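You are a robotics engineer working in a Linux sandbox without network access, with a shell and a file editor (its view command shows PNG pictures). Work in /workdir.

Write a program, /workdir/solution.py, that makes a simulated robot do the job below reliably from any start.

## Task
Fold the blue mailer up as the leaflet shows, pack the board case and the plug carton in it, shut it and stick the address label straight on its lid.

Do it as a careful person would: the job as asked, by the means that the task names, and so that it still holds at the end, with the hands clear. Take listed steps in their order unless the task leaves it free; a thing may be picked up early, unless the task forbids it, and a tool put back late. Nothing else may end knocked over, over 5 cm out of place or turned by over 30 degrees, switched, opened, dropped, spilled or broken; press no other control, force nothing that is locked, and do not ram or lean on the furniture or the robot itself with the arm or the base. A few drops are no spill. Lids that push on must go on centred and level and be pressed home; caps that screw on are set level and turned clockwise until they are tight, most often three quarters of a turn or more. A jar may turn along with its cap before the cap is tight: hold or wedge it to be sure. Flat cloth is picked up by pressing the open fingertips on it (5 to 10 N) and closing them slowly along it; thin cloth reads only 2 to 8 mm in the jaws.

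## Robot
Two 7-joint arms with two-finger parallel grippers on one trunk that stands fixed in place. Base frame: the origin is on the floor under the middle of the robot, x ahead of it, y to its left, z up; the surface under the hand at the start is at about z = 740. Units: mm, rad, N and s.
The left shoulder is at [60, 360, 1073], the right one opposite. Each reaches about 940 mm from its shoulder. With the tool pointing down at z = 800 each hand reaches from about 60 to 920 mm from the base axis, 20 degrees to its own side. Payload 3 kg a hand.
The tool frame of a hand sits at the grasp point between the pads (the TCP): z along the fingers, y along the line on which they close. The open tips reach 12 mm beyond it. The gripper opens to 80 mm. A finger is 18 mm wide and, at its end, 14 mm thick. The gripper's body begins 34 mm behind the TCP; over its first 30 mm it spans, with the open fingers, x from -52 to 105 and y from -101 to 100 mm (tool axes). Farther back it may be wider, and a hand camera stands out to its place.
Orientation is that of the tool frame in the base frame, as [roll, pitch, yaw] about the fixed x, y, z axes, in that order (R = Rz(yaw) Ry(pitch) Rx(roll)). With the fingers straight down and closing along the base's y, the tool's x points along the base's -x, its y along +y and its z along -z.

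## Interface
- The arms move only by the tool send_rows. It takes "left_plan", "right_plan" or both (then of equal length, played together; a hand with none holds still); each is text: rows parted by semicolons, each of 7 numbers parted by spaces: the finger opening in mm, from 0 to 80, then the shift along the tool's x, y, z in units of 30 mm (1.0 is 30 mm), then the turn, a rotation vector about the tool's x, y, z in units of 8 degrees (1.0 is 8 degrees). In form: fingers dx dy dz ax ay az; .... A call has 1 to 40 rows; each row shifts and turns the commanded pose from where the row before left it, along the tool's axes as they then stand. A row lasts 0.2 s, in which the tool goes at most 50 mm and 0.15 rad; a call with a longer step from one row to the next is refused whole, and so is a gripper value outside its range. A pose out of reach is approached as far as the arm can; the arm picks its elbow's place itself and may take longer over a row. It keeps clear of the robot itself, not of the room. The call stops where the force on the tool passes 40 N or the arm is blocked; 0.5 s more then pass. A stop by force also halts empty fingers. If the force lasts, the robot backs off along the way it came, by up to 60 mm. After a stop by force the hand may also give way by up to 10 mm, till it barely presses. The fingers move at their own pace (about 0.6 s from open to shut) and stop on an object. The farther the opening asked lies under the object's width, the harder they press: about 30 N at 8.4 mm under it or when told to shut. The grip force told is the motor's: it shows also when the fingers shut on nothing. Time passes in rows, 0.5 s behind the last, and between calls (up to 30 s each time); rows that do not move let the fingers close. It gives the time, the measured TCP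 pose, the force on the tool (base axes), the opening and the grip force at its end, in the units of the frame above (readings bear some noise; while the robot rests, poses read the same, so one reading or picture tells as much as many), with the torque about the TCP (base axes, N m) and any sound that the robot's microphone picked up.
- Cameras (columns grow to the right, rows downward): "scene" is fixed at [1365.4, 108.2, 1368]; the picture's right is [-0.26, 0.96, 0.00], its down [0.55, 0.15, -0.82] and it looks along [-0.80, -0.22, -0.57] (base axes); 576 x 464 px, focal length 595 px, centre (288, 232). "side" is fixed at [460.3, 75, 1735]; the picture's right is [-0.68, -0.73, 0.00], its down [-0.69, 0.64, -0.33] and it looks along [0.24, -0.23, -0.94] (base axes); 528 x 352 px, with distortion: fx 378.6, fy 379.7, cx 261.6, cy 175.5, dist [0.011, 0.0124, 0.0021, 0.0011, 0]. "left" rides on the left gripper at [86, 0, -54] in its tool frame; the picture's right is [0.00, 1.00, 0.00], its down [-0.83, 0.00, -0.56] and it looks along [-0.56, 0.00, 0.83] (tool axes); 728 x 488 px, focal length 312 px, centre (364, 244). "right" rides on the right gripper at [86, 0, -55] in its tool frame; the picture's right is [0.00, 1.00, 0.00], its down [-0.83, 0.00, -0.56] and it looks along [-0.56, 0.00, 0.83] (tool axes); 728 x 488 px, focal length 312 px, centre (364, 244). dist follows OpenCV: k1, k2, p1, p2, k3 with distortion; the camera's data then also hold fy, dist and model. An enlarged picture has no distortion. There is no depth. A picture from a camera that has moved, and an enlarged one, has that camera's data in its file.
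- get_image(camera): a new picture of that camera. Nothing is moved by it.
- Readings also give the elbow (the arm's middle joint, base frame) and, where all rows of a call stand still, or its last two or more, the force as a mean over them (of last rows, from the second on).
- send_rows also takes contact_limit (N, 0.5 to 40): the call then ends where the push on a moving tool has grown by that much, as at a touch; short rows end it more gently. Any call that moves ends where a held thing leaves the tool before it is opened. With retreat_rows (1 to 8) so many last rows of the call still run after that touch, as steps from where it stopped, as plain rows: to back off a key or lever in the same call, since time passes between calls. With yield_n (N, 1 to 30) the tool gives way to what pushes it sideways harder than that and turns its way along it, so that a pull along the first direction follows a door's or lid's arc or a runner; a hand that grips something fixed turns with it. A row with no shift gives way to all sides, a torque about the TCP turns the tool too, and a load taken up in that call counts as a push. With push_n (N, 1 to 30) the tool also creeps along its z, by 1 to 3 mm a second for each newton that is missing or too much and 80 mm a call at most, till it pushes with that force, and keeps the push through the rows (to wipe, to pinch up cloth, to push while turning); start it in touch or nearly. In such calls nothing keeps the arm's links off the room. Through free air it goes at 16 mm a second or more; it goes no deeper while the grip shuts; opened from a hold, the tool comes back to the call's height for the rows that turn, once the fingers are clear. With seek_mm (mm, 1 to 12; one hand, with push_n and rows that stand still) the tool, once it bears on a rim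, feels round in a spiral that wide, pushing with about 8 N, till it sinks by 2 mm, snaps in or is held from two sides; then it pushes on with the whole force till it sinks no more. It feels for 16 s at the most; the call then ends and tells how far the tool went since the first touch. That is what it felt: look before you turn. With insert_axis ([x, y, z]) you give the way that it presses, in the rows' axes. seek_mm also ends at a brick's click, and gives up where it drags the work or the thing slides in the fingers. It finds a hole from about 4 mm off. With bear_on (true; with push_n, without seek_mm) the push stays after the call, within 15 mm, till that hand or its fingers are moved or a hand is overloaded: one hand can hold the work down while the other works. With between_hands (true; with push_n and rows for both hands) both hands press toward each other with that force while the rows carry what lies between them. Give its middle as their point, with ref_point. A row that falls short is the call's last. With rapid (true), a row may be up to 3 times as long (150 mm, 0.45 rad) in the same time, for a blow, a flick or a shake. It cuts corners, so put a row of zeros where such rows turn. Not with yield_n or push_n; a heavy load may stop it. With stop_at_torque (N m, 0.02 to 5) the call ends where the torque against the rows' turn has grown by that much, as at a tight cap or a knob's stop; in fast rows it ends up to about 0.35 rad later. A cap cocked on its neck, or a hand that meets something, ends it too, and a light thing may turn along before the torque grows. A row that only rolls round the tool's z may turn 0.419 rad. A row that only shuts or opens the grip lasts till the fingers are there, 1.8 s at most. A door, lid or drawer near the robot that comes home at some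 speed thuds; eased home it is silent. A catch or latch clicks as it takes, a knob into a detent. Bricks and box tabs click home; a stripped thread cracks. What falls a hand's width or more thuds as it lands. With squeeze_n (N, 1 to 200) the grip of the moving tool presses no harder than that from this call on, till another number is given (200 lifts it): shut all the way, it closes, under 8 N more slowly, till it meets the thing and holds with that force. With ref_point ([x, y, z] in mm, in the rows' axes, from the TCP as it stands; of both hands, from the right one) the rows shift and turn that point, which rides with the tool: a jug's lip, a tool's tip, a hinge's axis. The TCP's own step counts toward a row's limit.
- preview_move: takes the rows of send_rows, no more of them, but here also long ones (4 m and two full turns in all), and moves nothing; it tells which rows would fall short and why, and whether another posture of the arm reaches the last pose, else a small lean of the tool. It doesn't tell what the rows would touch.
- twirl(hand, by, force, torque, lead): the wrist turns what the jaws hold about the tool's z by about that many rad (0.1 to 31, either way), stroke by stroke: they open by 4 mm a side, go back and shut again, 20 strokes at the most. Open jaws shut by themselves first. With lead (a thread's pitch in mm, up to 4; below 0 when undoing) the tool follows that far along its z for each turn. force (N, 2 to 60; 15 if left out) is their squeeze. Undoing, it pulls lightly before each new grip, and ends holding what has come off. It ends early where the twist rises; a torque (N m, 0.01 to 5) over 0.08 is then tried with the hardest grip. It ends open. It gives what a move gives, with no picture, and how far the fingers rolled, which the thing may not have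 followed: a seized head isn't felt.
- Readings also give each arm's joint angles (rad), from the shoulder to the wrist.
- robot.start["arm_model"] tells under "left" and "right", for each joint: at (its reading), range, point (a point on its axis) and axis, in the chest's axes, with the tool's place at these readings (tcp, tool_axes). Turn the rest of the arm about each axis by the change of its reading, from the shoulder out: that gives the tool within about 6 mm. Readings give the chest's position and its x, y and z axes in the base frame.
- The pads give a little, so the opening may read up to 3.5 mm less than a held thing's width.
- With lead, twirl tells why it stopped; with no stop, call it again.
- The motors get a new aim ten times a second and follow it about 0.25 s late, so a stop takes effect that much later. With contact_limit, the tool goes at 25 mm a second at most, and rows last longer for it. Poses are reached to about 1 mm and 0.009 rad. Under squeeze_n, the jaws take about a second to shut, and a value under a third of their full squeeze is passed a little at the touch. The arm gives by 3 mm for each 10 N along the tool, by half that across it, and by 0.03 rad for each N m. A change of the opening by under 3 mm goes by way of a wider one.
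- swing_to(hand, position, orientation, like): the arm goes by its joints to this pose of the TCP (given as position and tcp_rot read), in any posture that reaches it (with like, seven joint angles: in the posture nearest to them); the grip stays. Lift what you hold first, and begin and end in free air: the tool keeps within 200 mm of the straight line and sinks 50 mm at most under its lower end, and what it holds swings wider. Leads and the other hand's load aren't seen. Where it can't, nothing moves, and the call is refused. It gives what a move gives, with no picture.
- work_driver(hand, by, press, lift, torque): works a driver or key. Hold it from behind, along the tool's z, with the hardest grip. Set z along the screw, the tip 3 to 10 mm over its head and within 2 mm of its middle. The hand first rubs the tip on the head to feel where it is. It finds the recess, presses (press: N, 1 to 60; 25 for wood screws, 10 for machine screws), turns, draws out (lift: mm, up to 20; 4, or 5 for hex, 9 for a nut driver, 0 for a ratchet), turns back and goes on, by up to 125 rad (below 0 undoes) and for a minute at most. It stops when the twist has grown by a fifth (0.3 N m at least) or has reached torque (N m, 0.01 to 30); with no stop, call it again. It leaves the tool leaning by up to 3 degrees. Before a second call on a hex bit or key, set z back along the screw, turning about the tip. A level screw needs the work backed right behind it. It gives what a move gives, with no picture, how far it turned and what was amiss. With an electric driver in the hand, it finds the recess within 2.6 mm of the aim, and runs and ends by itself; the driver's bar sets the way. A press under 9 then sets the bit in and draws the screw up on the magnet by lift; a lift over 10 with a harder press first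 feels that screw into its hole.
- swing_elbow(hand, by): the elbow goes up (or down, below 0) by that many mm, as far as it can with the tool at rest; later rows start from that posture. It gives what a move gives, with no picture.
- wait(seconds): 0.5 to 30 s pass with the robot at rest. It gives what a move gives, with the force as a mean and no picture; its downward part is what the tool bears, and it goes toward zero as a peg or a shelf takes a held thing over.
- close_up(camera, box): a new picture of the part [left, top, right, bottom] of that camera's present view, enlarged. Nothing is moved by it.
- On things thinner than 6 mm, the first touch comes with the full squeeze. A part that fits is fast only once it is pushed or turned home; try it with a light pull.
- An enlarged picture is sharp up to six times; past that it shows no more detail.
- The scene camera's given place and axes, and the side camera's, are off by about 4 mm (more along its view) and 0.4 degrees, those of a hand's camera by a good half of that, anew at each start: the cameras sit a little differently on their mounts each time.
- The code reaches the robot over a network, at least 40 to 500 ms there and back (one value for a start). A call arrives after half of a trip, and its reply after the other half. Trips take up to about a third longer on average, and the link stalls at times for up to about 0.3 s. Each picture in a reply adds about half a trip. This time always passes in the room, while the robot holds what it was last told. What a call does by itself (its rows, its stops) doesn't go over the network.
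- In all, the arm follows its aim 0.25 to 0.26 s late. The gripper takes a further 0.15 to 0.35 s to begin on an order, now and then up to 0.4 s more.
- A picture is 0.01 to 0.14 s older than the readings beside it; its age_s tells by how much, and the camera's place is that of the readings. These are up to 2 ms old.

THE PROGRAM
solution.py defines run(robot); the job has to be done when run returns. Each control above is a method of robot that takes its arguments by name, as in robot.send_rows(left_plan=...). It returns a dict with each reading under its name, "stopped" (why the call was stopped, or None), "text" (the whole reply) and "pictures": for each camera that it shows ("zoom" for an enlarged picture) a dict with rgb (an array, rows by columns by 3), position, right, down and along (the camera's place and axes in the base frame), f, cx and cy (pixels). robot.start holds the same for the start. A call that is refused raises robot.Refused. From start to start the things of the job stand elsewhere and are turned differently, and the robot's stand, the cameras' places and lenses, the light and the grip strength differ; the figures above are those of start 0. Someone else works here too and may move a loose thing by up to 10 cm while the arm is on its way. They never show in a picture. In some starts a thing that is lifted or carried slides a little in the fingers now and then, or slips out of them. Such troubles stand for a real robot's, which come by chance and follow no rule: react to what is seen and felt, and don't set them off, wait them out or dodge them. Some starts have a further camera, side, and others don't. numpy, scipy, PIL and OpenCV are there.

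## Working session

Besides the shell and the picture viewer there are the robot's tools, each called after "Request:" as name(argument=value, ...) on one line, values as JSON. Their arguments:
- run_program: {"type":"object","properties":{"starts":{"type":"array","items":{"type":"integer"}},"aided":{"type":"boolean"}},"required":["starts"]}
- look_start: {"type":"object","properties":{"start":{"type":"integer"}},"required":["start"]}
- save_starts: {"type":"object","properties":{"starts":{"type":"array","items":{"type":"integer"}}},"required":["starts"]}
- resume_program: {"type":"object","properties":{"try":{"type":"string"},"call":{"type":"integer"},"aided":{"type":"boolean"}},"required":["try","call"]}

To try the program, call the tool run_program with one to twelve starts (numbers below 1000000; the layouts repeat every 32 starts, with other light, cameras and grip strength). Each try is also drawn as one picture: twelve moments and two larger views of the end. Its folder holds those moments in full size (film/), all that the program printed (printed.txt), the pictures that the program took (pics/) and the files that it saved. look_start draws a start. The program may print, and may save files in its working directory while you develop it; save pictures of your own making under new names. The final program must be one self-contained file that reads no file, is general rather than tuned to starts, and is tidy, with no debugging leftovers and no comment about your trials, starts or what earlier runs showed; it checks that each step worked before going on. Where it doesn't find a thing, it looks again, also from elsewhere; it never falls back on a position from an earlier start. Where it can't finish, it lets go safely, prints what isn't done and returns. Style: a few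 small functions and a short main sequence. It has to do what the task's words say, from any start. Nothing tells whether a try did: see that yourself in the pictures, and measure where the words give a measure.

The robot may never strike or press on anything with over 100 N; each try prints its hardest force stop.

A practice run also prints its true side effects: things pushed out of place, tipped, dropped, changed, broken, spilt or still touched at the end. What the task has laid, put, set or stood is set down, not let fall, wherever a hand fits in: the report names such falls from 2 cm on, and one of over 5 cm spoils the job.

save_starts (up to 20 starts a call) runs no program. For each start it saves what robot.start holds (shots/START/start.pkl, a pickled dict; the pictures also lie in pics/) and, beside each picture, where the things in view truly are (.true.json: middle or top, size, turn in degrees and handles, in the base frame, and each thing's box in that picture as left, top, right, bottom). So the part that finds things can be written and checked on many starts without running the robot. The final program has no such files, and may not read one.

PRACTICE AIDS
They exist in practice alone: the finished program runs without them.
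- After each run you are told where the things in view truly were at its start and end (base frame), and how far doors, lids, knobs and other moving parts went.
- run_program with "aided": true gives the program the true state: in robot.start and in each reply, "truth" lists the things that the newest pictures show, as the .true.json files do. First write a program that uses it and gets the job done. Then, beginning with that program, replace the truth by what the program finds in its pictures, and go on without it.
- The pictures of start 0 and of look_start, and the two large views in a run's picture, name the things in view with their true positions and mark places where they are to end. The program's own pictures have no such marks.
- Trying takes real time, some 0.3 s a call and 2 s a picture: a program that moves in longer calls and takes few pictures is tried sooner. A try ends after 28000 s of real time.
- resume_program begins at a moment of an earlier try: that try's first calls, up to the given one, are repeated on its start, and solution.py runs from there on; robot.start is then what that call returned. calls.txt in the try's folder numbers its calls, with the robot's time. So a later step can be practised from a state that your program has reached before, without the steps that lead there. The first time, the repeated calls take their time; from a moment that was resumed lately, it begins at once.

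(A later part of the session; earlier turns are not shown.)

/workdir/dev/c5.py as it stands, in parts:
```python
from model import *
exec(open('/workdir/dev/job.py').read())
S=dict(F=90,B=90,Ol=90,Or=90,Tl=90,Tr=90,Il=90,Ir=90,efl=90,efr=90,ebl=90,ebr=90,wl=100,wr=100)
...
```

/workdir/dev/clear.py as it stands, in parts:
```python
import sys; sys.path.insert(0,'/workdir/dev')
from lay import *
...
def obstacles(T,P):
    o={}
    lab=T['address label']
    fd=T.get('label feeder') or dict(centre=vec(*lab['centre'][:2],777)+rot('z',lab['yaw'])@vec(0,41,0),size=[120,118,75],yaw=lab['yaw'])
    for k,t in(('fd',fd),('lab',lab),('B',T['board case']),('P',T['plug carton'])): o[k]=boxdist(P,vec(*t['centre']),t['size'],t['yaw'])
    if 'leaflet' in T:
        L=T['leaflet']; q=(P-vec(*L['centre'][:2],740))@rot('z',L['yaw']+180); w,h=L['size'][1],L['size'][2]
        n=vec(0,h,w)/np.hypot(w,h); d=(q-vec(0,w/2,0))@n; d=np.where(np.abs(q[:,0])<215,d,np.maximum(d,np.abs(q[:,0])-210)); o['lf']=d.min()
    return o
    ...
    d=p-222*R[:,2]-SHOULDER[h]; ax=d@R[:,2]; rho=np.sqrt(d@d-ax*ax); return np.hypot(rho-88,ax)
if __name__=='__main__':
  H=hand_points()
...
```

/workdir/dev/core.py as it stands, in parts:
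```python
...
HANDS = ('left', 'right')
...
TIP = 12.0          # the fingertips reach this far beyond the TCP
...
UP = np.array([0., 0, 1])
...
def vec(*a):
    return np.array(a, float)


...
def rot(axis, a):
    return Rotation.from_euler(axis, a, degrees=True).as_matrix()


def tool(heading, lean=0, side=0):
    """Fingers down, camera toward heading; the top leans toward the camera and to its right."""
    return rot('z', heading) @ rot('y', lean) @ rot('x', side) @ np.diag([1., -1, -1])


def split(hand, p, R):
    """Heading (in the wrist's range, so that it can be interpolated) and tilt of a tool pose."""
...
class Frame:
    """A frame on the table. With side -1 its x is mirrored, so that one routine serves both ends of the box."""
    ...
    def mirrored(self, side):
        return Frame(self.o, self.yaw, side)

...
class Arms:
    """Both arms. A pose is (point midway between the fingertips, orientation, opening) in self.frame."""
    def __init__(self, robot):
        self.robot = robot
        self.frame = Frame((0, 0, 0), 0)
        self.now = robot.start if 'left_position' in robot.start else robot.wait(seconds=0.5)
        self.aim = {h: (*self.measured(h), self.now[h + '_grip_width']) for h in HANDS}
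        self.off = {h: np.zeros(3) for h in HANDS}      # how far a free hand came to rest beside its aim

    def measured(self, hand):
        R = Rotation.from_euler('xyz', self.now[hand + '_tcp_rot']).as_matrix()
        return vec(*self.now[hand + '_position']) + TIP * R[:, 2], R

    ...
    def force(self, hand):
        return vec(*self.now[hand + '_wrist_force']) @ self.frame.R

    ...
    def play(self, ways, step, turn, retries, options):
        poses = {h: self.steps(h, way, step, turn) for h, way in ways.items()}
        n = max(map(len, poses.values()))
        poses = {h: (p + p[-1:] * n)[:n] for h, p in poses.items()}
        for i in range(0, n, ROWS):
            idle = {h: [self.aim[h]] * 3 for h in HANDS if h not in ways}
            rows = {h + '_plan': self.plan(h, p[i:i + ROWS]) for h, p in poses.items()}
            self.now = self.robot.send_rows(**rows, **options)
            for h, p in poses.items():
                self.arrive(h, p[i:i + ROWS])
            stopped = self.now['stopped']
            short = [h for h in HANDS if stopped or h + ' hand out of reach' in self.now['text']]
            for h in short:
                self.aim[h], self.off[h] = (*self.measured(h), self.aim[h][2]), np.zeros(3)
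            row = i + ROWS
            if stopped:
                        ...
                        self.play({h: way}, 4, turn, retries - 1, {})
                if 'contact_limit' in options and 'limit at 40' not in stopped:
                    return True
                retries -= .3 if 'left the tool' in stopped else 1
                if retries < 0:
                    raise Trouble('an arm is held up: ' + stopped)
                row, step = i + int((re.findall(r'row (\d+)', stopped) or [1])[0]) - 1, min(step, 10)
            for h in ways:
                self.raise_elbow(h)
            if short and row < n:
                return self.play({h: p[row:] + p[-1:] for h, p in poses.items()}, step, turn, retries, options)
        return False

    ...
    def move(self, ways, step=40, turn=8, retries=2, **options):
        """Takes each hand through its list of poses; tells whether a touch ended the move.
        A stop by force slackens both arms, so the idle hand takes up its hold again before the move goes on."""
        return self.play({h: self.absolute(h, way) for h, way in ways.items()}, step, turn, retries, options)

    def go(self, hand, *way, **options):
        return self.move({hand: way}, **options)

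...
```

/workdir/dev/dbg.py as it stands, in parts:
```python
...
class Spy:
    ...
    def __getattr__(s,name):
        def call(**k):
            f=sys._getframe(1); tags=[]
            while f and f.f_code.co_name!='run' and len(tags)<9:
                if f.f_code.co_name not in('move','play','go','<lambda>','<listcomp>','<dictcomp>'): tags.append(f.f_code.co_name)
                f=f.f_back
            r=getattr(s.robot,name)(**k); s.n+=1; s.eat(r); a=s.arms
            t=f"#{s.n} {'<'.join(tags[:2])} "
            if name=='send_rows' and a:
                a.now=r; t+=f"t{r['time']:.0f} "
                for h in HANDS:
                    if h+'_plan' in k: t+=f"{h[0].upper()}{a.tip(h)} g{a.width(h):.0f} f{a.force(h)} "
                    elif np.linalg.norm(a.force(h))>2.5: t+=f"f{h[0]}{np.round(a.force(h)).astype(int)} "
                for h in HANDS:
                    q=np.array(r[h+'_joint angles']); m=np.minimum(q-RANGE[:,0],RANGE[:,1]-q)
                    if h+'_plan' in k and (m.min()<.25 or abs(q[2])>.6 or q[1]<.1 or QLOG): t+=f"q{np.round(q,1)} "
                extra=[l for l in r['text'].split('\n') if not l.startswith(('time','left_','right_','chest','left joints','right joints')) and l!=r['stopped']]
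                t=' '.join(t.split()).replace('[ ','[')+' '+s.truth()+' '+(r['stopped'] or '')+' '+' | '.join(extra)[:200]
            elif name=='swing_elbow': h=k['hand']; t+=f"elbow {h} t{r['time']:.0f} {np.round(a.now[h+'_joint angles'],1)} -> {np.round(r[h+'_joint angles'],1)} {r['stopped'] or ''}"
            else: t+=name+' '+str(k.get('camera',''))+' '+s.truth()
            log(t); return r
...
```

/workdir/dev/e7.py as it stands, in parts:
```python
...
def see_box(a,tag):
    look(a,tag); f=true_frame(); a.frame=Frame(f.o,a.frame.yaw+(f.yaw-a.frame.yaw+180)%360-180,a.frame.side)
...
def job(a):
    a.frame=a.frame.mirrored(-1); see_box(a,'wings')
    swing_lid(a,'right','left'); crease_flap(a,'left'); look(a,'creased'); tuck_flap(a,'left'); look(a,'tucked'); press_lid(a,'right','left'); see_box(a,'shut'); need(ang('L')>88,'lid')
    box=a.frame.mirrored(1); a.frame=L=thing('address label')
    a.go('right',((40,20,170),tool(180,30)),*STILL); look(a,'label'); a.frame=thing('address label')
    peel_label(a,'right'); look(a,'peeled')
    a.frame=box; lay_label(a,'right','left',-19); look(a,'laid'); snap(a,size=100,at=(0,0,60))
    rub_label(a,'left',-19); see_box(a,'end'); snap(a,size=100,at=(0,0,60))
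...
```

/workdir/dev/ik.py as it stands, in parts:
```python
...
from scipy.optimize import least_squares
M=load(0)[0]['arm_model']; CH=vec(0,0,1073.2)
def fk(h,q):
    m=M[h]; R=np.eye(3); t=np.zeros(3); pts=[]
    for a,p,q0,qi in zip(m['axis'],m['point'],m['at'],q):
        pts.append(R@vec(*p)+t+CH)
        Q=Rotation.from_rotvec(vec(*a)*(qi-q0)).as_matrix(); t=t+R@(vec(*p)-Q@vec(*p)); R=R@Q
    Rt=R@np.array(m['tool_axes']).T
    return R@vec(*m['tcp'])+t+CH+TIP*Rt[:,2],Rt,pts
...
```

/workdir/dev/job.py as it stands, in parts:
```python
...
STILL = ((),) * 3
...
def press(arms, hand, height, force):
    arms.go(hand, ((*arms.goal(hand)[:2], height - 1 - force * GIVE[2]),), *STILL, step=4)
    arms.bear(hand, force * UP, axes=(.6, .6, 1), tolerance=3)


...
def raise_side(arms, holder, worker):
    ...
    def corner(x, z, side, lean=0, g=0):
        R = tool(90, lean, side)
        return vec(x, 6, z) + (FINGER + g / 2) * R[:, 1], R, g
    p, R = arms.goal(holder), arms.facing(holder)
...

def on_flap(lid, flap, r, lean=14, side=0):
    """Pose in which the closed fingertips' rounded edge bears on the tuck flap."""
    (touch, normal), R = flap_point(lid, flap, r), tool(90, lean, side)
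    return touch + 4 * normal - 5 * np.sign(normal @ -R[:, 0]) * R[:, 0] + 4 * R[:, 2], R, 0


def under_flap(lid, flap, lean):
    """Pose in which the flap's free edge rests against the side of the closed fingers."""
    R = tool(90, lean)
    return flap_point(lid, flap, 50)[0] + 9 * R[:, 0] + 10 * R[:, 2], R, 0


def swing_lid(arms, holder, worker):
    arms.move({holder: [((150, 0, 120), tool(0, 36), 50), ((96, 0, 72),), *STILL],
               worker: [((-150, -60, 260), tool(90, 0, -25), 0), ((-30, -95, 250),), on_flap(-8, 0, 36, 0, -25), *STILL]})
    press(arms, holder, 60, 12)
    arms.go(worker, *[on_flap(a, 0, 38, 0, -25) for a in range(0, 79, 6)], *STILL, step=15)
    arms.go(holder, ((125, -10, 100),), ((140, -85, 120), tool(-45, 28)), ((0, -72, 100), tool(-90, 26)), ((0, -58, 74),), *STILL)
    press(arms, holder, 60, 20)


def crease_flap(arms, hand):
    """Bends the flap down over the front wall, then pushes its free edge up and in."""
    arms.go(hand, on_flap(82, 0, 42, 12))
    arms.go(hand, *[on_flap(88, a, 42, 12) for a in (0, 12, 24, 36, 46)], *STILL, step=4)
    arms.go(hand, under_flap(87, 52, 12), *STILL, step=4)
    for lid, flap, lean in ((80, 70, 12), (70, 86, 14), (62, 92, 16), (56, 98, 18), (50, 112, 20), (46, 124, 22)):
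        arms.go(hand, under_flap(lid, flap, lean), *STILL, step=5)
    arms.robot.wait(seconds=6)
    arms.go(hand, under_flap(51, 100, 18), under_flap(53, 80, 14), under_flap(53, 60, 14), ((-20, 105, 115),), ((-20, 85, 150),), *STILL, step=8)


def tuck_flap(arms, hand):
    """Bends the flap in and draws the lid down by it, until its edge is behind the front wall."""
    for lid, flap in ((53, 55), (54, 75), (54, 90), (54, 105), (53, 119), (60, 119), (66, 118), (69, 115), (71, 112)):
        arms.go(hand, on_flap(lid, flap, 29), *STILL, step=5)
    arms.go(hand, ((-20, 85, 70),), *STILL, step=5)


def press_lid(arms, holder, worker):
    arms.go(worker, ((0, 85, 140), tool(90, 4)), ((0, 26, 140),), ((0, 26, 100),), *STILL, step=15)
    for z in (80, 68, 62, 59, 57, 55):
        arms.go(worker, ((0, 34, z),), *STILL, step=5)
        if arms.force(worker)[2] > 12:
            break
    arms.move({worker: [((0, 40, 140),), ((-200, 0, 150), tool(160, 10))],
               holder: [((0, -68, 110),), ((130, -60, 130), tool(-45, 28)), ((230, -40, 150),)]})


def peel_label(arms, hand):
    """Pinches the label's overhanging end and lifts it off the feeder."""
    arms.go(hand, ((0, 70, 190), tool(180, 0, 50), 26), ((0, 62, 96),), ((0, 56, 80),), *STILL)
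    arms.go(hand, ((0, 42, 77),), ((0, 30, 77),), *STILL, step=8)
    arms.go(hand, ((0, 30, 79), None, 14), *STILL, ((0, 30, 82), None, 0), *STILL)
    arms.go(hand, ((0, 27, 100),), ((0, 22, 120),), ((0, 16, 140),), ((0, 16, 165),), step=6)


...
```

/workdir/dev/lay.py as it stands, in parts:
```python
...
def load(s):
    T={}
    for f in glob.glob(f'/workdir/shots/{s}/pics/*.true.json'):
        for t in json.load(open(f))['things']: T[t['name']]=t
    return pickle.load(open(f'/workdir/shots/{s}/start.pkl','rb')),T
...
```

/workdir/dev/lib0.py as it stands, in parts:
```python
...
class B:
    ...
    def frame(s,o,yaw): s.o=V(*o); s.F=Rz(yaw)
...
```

```bash
cd /workdir && cat > dev/emu.py <<'E'
"""Kinematic stand-in for the robot: follows rows exactly, notes reach, joint margins and clearances."""
import sys,collections; sys.path.insert(0,'/workdir/dev')
from clear import *
RANGE=np.array([[-2.86,2.86],[-1.73,1.73],[-2.86,2.86],[0.105,3.04],[-2.86,2.86],[-0.576,3.124],[-3.648,2.077]])
CH=vec(0,0,1073.2)
def rod(v): return cv2.Rodrigues(v)[0]
def rv(R): return Rotation.from_matrix(R).as_rotvec()
class Arm:
    def __init__(s,m,q):
        s.ax,s.pt,s.at,s.tcp,s.Rt=np.array(m['axis'],float),np.array(m['point'],float),np.array(m['at'],float),vec(*m['tcp']),np.array(m['tool_axes'],float).T
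        s.ax/=np.linalg.norm(s.ax,axis=1,keepdims=True); s.Rt=Rotation.from_matrix(s.Rt).as_matrix()
        s.q=np.array(q,float); s.fk(); s.cp,s.cR,s.g=s.p.copy(),s.R.copy(),80.
    def fk(s):
        R=np.eye(3); t=np.zeros(3); P=[];A=[]
        for a,p,d in zip(s.ax,s.pt,s.q-s.at):
            P.append(R@p+t+CH); A.append(R@a); Q=rod(a*d); t=t+R@(p-Q@p); R=R@Q
        s.P,s.A,s.R,s.p=np.array(P),np.array(A),R@s.Rt,R@s.tcp+t+CH
    def aside(s):
        c=np.cross(s.P[4]-s.P[0],UP); return (s.P[3]-s.P[0])@c/np.linalg.norm(c)
    def err(s):
        E=s.cR@s.R.T; return np.r_[(s.cp-s.p)/300,cv2.Rodrigues(E)[0].ravel()]
    def jac(s): return np.vstack([np.cross(s.A,s.p-s.P).T/300,s.A.T])
    def solve(s,n=12):
        for _ in range(n):
            e=s.err()
            if np.linalg.norm(e)<1e-3: break
            J=s.jac(); dq=J.T@np.linalg.solve(J@J.T+4e-4*np.eye(6),e)
            hit=(s.q+dq<RANGE[:,0])|(s.q+dq>RANGE[:,1])
            if hit.any(): J=J*~hit; dq=J.T@np.linalg.solve(J@J.T+4e-4*np.eye(6),e)
            s.q=np.clip(s.q+dq/max(1,abs(dq).max()/.3),*RANGE.T); s.fk()
        return np.linalg.norm(s.err())*300
    def swing(s):
        for _ in range(60):
            n=np.linalg.svd(s.jac())[2][-1]; dz=sum(n[i]*np.cross(s.A[i],s.P[3]-s.P[i])[2] for i in range(3))
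            if abs(dz)<25: break
            q=s.q.copy(); z=s.P[3,2]; s.q=s.q+.05*n*np.sign(dz); s.fk(); s.solve()
            if s.margin().min()<.05 or s.P[3,2]<z: s.q=q; s.fk(); break
    def margin(s): return np.minimum(s.q-RANGE[:,0],RANGE[:,1]-s.q)
    def caps(s):
        z=s.R[:,2]; tip=s.p+TIP*z; c=tip-222*z; W,E,a=s.P[4],s.P[3],s.A[5]; f=(E-W)/np.linalg.norm(E-W); x,y=s.R[:,0],s.R[:,1]
        f5=s.A[4]*np.sign(s.A[4]@f)
        return [('wrist',W-5*a,W+80*a,54),('l6',c+20*z,c-40*z,48),('fore',W+90*a,W+70*a+180*f5,38),('fore2',W+200*f5,E,58),('elbow',E-60*s.A[3],E+60*s.A[3],60),('l7',c+60*z,c+35*z,44),
                ('palm',tip-66*z-82*y,tip-66*z+82*y,20),('palm',tip-92*z-82*y,tip-92*z+82*y,20),('cam',tip-76*z-36*x,tip-76*z+90*x,18),
                ('fing',tip-9*z+(7+s.g/2)*y,tip-46*z+(10+s.g/2)*y,9),('fing',tip-9*z-(7+s.g/2)*y,tip-46*z-(10+s.g/2)*y,9)]
    def balls(s):
        C=s.caps(); k=np.linspace(0,1,7)[:,None]
        return [c[0] for c in C for _ in k],np.vstack([a+k*(b-a) for _,a,b,_ in C]),np.repeat([c[3] for c in C],7)
def between(A,B):
    n,P,r=A; m,Q,t=B; D=np.linalg.norm(P[:,None]-Q,axis=2)-r[:,None]-t; i,j=np.unravel_index(D.argmin(),D.shape); return D[i,j],n[i],m[j]
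def boxd(P,c,size,yaw):
    q=np.abs((P-c)@rot('z',yaw))-np.array(size)/2
    return np.linalg.norm(np.maximum(q,0),axis=1)+np.minimum(q.max(1),0)
class Emu:
    class Refused(Exception): pass
    def __init__(s,n):
        d,s.T=load(n); s.arm={h:Arm(d['arm_model'][h],d[h+'_joint angles']) for h in HANDS}; s.t=0; s.calls=0
        s.notes=collections.defaultdict(dict); s.start={**d,**s.reply()}; s.card=None; s.times=collections.Counter()
        lab=s.T['address label']
        s.T.setdefault('label feeder',dict(centre=vec(*lab['centre'][:2],777)+rot('z',lab['yaw'])@vec(0,41,0),size=[120,118,75],yaw=lab['yaw']))
    def reply(s):
        r=dict(time=s.t,stopped=None,text='',heard=None)
        for h,a in s.arm.items():
            r.update({h+'_position':a.p,h+'_tcp_rot':Rotation.from_matrix(a.R).as_euler('xyz'),h+'_wrist_force':np.zeros(3),h+'_grip_width':a.g,h+'_elbow':a.P[3],h+'_joint angles':a.q.copy()})
        return r
    def where(s):
        f=sys._getframe(2); tags=[]
        while f and f.f_code.co_name!='run':
            if f.f_code.co_name not in('move','play','go','<lambda>','<listcomp>','<dictcomp>','send_rows','bear','press','raise_elbow','check','wait','<module>'): tags.append(f.f_code.co_name)
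            f=f.f_back
        return '<'.join(tags[:2])
    def note(s,w,key,v,info=''):
        if v<s.notes[w].get(key,(1e9,))[0]: s.notes[w][key]=(v,info)
    def check(s,w,moving):
        B={h:a.balls() for h,a in s.arm.items()}; d,i,j=between(B['left'],B['right']); s.note(w,'arms',d,f'{i}/{j}#{s.calls}')
        for h in moving:
            n,P,r=B[h]; a=s.arm[h]; m=a.margin(); s.note(w,'joint',m.min()*100,f'{h[0]}q{m.argmin()+1}#{s.calls}')
            def put(key,D): s.note(w,key,(D-r).min(),f'{h[0]}.{n[(D-r).argmin()]}#{s.calls}')
            for k in('label feeder','address label','board case','plug carton'):
                if t:=s.T.get(k): put(k.split()[1],boxd(P,vec(*t['centre']),t['size'],t['yaw']))
            put('table',P[:,2]-740+np.array([x=='fing' for x in n])*99)
            if L:=s.T.get('leaflet'):
                q=(P-vec(*L['centre'][:2],740))@rot('z',L['yaw']+180); wd,ht=L['size'][1:]; ln=np.hypot(wd,ht); u=q-vec(0,wd/2,0)
                along,off=u@vec(0,-wd,ht)/ln,u@vec(0,ht,wd)/ln
                put('leaflet',np.sqrt(np.maximum(abs(q[:,0])-210,0)**2+np.maximum(along-ln,0)**2+np.maximum(off,0)**2))
            if s.card is not None and (C:=s.card()) is not None:
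                D=np.linalg.norm(P[:,None]-C,axis=2).min(1); put('card',D+np.array([x in('fing','palm','cam') for x in n])*999); put('cardh',D+np.array([x not in('palm','cam') for x in n])*999)
    def send_rows(s,**k):
        plans={h:np.array([[float(x) for x in r.split()] for r in k[h+'_plan'].split(';')]) for h in HANDS if h+'_plan' in k}; w=s.where(); s.calls+=1
        n=len(next(iter(plans.values())))
        for i in range(n):
            moving=[]
            for h,rows in plans.items():
                a,r=s.arm[h],rows[i]; a.g=r[0]
                assert np.linalg.norm(r[1:4])*30<=50.01 and np.linalg.norm(r[4:])*8<=8.6,(w,r)
                if abs(r[1:]).max()>1e-4:
                    a.cp=a.cp+a.cR@r[1:4]*30; a.cR=a.cR@rod(np.radians(r[4:]*8)); q=a.q.copy(); s.note(w,'reach',-a.solve(),f'{h[0]}#{s.calls}'); moving.append(h)
                    s.note(w,'jump',-abs(a.q-q).max()*100,f'{h[0]}q{abs(a.q-q).argmax()+1}#{s.calls}')
            if moving: s.check(w,moving)
        s.t+=.2*n+.85; s.times[w.split('<')[0]]+=.2*n+.85; return s.reply()
    def wait(s,seconds): s.t+=seconds; s.times['wait']+=seconds; return s.reply()
    def swing_elbow(s,hand,by):
        s.arm[hand].swing(); s.calls+=1; s.t+=1.5; s.times['elbow']+=1.5; s.check(s.where(),[hand]); return s.reply()
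if __name__=='__main__':
    def put(e,h,F,p,R,g,up=True):
        a=e.arm[h]; A=Arms(e); A.frame=F; A.go(h,(p,R,g))
    F=Frame((558,10,740),90,-1)
    for name,l,r in(('055#7',((-1,-46.6,202),tool(90),0),((98,-1,61),tool(0,36),50)),('056#46',((-9,85,113),tool(90,8),0),((-1,-59,59),tool(-90,26),50)),
                    ('056#7ok',((-18,0,190),tool(90,0,-25),0),((98,-1,61),tool(0,36),50)),('056#27ok',((-20,85,150),tool(90,14),0),((-1,-59,59),tool(-90,26),50)),('052ok',((0,0,200),tool(180,12,12),0),((98,-1,61),tool(0,36),50))):
        e=Emu(0); put(e,'left',F,*l); put(e,'right',F,*r); print(name,between(e.arm['left'].balls(),e.arm['right'].balls()),np.round(e.arm['left'].q,1),np.round(e.arm['right'].q,1))
    F=F.mirrored(1)
    for p,R in(((0,-86,202),tool(90)),((0,0,190),tool(90)),((0,88,85),tool(90)),((0,90,25),tool(90,12)),((0,45,75),tool(90,22)),((0,26,140),tool(90,4)),((0,34,60),tool(90,4))):
      for x,sd in((0,0),(-15,0),(-15,-10)):
        e=Emu(0); put(e,'left',F,(95,0,61),tool(0,30),70); put(e,'right',F,vec(*p)+(x,0,0),R@rot('x',sd),0); print(p,x,sd,'%.0f %s %s'%between(e.arm['left'].balls(),e.arm['right'].balls()),end=' | ')
      print(np.round(e.arm['left'].q,1),np.round(e.arm['right'].q,1))
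E
python3 dev/emu.py
```

```text
055#7 (np.float64(11.970789573093086), 'palm', 'wrist') [ 0.4  0.4  0.1  1.8 -0.1  0.9  0.6] [ 0.1  0.5  0.3  2.2  1.1  0.5 -2.2]
056#46 (np.float64(29.71626168278364), 'l6', 'fore') [ 0.5  0.3  0.2  2.3 -0.3  0.4  1. ] [ 0.2  1.   0.5  1.2 -0.2  1.4 -2.5]
056#7ok (np.float64(34.268663629117185), 'palm', 'wrist') [0.3 0.3 0.2 2.2 0.6 0.6 0. ] [ 0.1  0.5  0.3  2.2  1.1  0.5 -2.2]
056#27ok (np.float64(49.35203399574195), 'l6', 'fore') [ 0.5  0.2  0.2  2.4 -0.5  0.4  1.1] [ 0.2  1.   0.5  1.2 -0.2  1.4 -2.5]
052ok (np.float64(43.69781800671926), 'cam', 'wrist') [ 0.4  0.2  0.3  2.2 -0.   0.4 -0.9] [ 0.1  0.5  0.3  2.2  1.1  0.5 -2.2]
(0, -86, 202) 0 0 78 l6 palm | (0, -86, 202) -15 0 90 l7 palm | (0, -86, 202) -15 -10 104 l6 palm | [-0.   0.5  0.5  2.2  0.8  0.4 -2. ] [0.3 0.5 0.3 1.7 0.  0.8 0.5]
(0, 0, 190) 0 0 43 wrist palm | (0, 0, 190) -15 0 54 wrist palm | (0, 0, 190) -15 -10 64 wrist palm | [-0.   0.5  0.5  2.2  0.8  0.4 -2. ] [0.3 0.3 0.3 2.1 0.1 0.7 0.5]
(0, 88, 85) 0 0 17 palm palm | (0, 88, 85) -15 0 30 palm palm | (0, 88, 85) -15 -10 47 palm palm | [-0.   0.5  0.5  2.2  0.8  0.4 -2. ] [0.4 0.4 0.3 2.3 0.1 0.3 0.6]
(0, 90, 25) 0 0 14 palm palm | (0, 90, 25) -15 0 27 palm palm | (0, 90, 25) -15 -10 39 palm palm | [-0.   0.5  0.5  2.2  0.8  0.4 -2. ] [ 0.7  0.5  0.   2.4 -0.3 -0.   1. ]
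(0, 45, 75) 0 0 11 palm palm | (0, 45, 75) -15 0 25 palm palm | (0, 45, 75) -15 -10 40 palm palm | [-0.   0.5  0.5  2.2  0.8  0.4 -2. ] [ 0.8  0.5 -0.2  2.3 -0.8 -0.1  1.4]
(0, 26, 140) 0 0 32 wrist palm | (0, 26, 140) -15 0 39 cam palm | (0, 26, 140) -15 -10 56 cam palm | [-0.   0.5  0.5  2.2  0.8  0.4 -2. ] [0.3 0.3 0.3 2.2 0.  0.5 0.6]
(0, 34, 60) 0 0 8 cam palm | (0, 34, 60) -15 0 16 cam palm | (0, 34, 60) -15 -10 24 cam palm | [-0.   0.5  0.5  2.2  0.8  0.4 -2. ] [ 0.4  0.5  0.2  2.2 -0.   0.3  0.6]
```

```bash
cd /workdir && python3 - <<'E'
s=open('dev/job.py').read()
s=s.replace("def on_flap(lid, flap, r, lean=14, side=0):","def on_flap(lid, flap, r, lean=14):").replace("tool(90, lean, side)\n    return touch","tool(90, lean, -10)\n    return touch")
s=s.replace("    R = tool(90, lean)\n    return flap_point","    R = tool(90, lean, -10)\n    return flap_point")
a=s.index('def swing_lid'); b=s.index('def crease_flap')
s=s[:a]+'''def swing_lid(arms, holder, worker):
    arms.move({holder: [((150, 0, 120), tool(0, 30), 70), ((95, 0, 72),), *STILL],
               worker: [((-150, -60, 260), tool(90, 0, -10), 0), ((-30, -95, 250),), on_flap(-8, 0, 36, 0), *STILL]})
    press(arms, holder, 61, 22)
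    arms.go(worker, *[on_flap(a, 0, 38, 0) for a in range(0, 79, 6)], on_flap(82, 0, 42, 12), *STILL, step=15)


'''+s[b:]
s=s.replace("    arms.go(hand, on_flap(82, 0, 42, 12))\n","")
a=s.index('def press_lid'); b=s.index('def peel_label')
s=s[:a]+'''def press_lid(arms, holder, worker):
    arms.move({holder: [((110, 0, 90),), ((230, -20, 150),)], worker: [((-20, 85, 140), tool(90, 4))]})
    arms.go(worker, ((0, 26, 140),), ((0, 26, 100),), *STILL, step=15)
    for z in (80, 68, 62, 59, 57, 55):
        arms.go(worker, ((0, 34, z),), *STILL, step=5)
        if arms.force(worker)[2] > 12:
            break
    arms.go(worker, ((0, 40, 140),), ((-200, 40, 150),))


'''+s[b:]
open('dev/job.py','w').write(s)
e=open('dev/e7.py').read()
e=e.replace("a.frame=a.frame.mirrored(-1); see_box(a,'wings')","see_box(a,'wings'); a.go('right',((-200,30,260),tool(120)))").replace("swing_lid(a,'right','left'); crease_flap(a,'left')","swing_lid(a,'left','right'); crease_flap(a,'right')").replace("tuck_flap(a,'left')","tuck_flap(a,'right')").replace("press_lid(a,'right','left')","press_lid(a,'left','right')")
open('dev/e7.py','w').write(e)
E
./mk e7; sed -n '/^def job/,$p' dev/e7.py
```

```text
def job(a):
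    see_box(a,'wings'); a.go('right',((-200,30,260),tool(120)))
    swing_lid(a,'left','right'); crease_flap(a,'right'); look(a,'creased'); tuck_flap(a,'right'); look(a,'tucked'); press_lid(a,'left','right'); see_box(a,'shut'); need(ang('L')>88,'lid')
    box=a.frame.mirrored(1); a.frame=L=thing('address label')
    a.go('right',((40,20,170),tool(180,30)),*STILL); look(a,'label'); a.frame=thing('address label')
    peel_label(a,'right'); look(a,'peeled')
    a.frame=box; lay_label(a,'right','left',-19); look(a,'laid'); snap(a,size=100,at=(0,0,60))
    rub_label(a,'left',-19); see_box(a,'end'); snap(a,size=100,at=(0,0,60))
def run(robot):
    t0=time.time(); a=begin(robot)
    try: job(a); print('done',int(time.time()-t0))
    except Trouble as e: print('TROUBLE',e,int(time.time()-t0)); log('TROUBLE',e); snap(a)
```

Request:
resume_program(try="052_start0", call=385, aided=true)

```text
start 0: the program crashed; ended at 1986 s after 993 calls; force stops 0; side effects: ship box flap is still touched; ship box left side is still touched; ship box left roll is still touched; picture: runs/057_start0/film.png
truly, at the start (base frame, mm): blue mailer middle [619.0, -42.0, 741.0], turned -171.0 degrees; board case middle [910.0, -261.0, 748.0], turned 99.0 degrees; blue mailer inside top [619.0, -46.0, 743.0], turned -171.0 degrees; plug carton middle [837.0, -142.0, 748.0], turned -177.0 degrees; address label middle [420.0, -212.0, 815.0], turned -172.0 degrees; label feeder middle [425.0, -253.0, 777.0], turned -172.0 degrees; blue mailer right lid wing middle [542.0, -227.0, 741.0], turned to 0.0 degrees (shut 90.0, open 0.0); blue mailer right back ear middle [518.0, -143.0, 741.0], turned to 0.0 degrees (shut 90.0, open 0.0); blue mailer lid middle [644.0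, -211.0, 741.0], turned to -0.0 degrees (shut 90.0, open 0.0); blue mailer tuck flap middle [656.0, -291.0, 741.0], turned to -0.0 degrees (shut 90.0, open 0.0); leaflet middle [695.0, -433.0, 873.0], turned 180.0 degrees; blue mailer right wall top middle [465.0, -66.0, 741.0], turned to 0.0 degrees (shut 90.0, open 0.0); blue mailer right inner wall middle [433.0, -71.0, 741.0], turned to 0.0 degrees (shut 90.0, open 0.0); blue mailer back wall middle [632.0, -128.0, 741.0], turned to -0.0 degrees (shut 90.0, open 0.0); blue mailer right outer wall middle [497.0, -61.0, 741.0], turned to -0.0 degrees (shut 90.0, open 0.0); blue mailer front wall middle [606.0, 42.0, 741.0], turned to 0.0 degrees (shut 90.0, open 0.0)
truly, at the end (base frame, mm): blue mailer middle [549.0, 3.0, 742.0], turned -95.0 degrees; board case middle [544.0, -30.0, 752.0], turned 176.0 degrees; blue mailer inside top [553.0, 3.0, 743.0], turned -95.0 degrees; plug carton middle [555.0, 37.0, 751.0], turned 176.0 degrees; address label middle [420.0, -212.0, 815.0], turned -172.0 degrees; blue mailer left wall top middle [556.0, 93.0, 800.0], turned to 91.2 degrees (shut 90.0, open 0.0); blue mailer tuck flap middle [574.0, 1.0, 933.0], turned to 2.8 degrees (shut 90.0, open 0.0); blue mailer left outer wall middle [556.0, 96.0, 771.0], turned to 89.6 degrees (shut 90.0, open 0.0); blue mailer left inner wall middle [556.0, 89.0, 771.0], turned to 88.1 degrees (shut 90.0, open 0.0); blue mailer left front ear middle [524.0, 96.0, 770.0], turned to 89.5 degrees (shut 90.0, open 0.0); blue mailer left lid wing middle [578.0, 79.0, 851.0], turned to 102.3 degrees (shut 90.0, open 0.0); blue mailer lid middle [592.0, 0.0, 854.0], turned to 10.9 degrees (shut 90.0, open 0.0); blue mailer right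 lid wing middle [565.0, -76.0, 851.0], turned to 102.5 degrees (shut 90.0, open 0.0); blue mailer front wall middle [492.0, 8.0, 771.0], turned to 88.6 degrees (shut 90.0, open 0.0); blue mailer back wall middle [604.0, -1.0, 771.0], turned to 91.3 degrees (shut 90.0, open 0.0); blue mailer right inner wall middle [540.0, -106.0, 801.0], turned to 56.5 degrees (shut 90.0, open 0.0)
truly, parts that move: blue mailer right lid wing turns from 90 (shut) to 0 (open) degrees: 0 at the start, 0 to 105 on the way, 102.5 at the end; blue mailer right back ear turns from 90 (shut) to 0 (open) degrees: 0 at the start, 0 to 88.3 on the way, 88.3 at the end; blue mailer lid turns from 90 (shut) to 0 (open) degrees: -0 at the start, -0.6 to 15 on the way, 10.9 at the end; blue mailer tuck flap turns from 90 (shut) to 0 (open) degrees: -0 at the start, -0 to 3 on the way, 2.8 at the end; blue mailer right wall top turns from 90 (shut) to 0 (open) degrees: 0 at the start, 0 to 56.6 on the way, 56.6 at the end; blue mailer right inner wall turns from 90 (shut) to 0 (open) degrees: 0 at the start, 0 to 57.5 on the way, 56.5 at the end; blue mailer back wall turns from 90 (shut) to 0 (open) degrees: -0 at the start, -0 to 91.3 on the way, 91.3 at the end; blue mailer right outer wall turns from 90 (shut) to 0 (open) degrees: -0 at the start, -0 to 43.3 on the way, 43.3 at the end
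ution.py", line 167, in play
    return self.play({h: p[row:] + p[-1:] for h, p in poses.items()}, step, turn, retries, options)
           ~~~~~~~~~^^^^^^^^^^^^^^^^^^^^^^^^^^^^^^^^^^^^^^^^^^^^^^^^^^^^^^^^^^^^^^^^^^^^^^^^^^^^^^^
  [Previous line repeated 978 more times]
  File "solution.py", line 146, in play
    self.now = self.robot.send_rows(**rows, **options)
               ~~~~~~~~~~~~~~~~~~~~^^^^^^^^^^^^^^^^^^^
  File "solution.py", line 558, in call
    elif np.linalg.norm(a.force(h))>2.5: t+=f"f{h[0]}{np.round(a.force(h)).astype(int)} "
                                                     ^^^^^^^^^^^^^^^^^^^^^^^^^^^^^^^^^^
    return array2string(a, max_line_width, precision, suppress_small, ' ', "")
    return _array2string(a, options, separator, prefix)
    return f(self, *args, **kwargs)
    format_function = _get_format_function(data, **options)
    return formatdict['int']()
           ~~~~~~~~~~~~~~~~~^^
    'int': lambda: IntegerFormat(data, sign),
                   ~~~~~~~~~~~~~^^^^^^^^^^^^
    data_max = np.max(data)
    return _wrapreduction(a, np.maximum, 'max', axis, None, out,
                          keepdims=keepdims, initial=initial, where=where)
RecursionError: maximum recursion depth exceeded
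```

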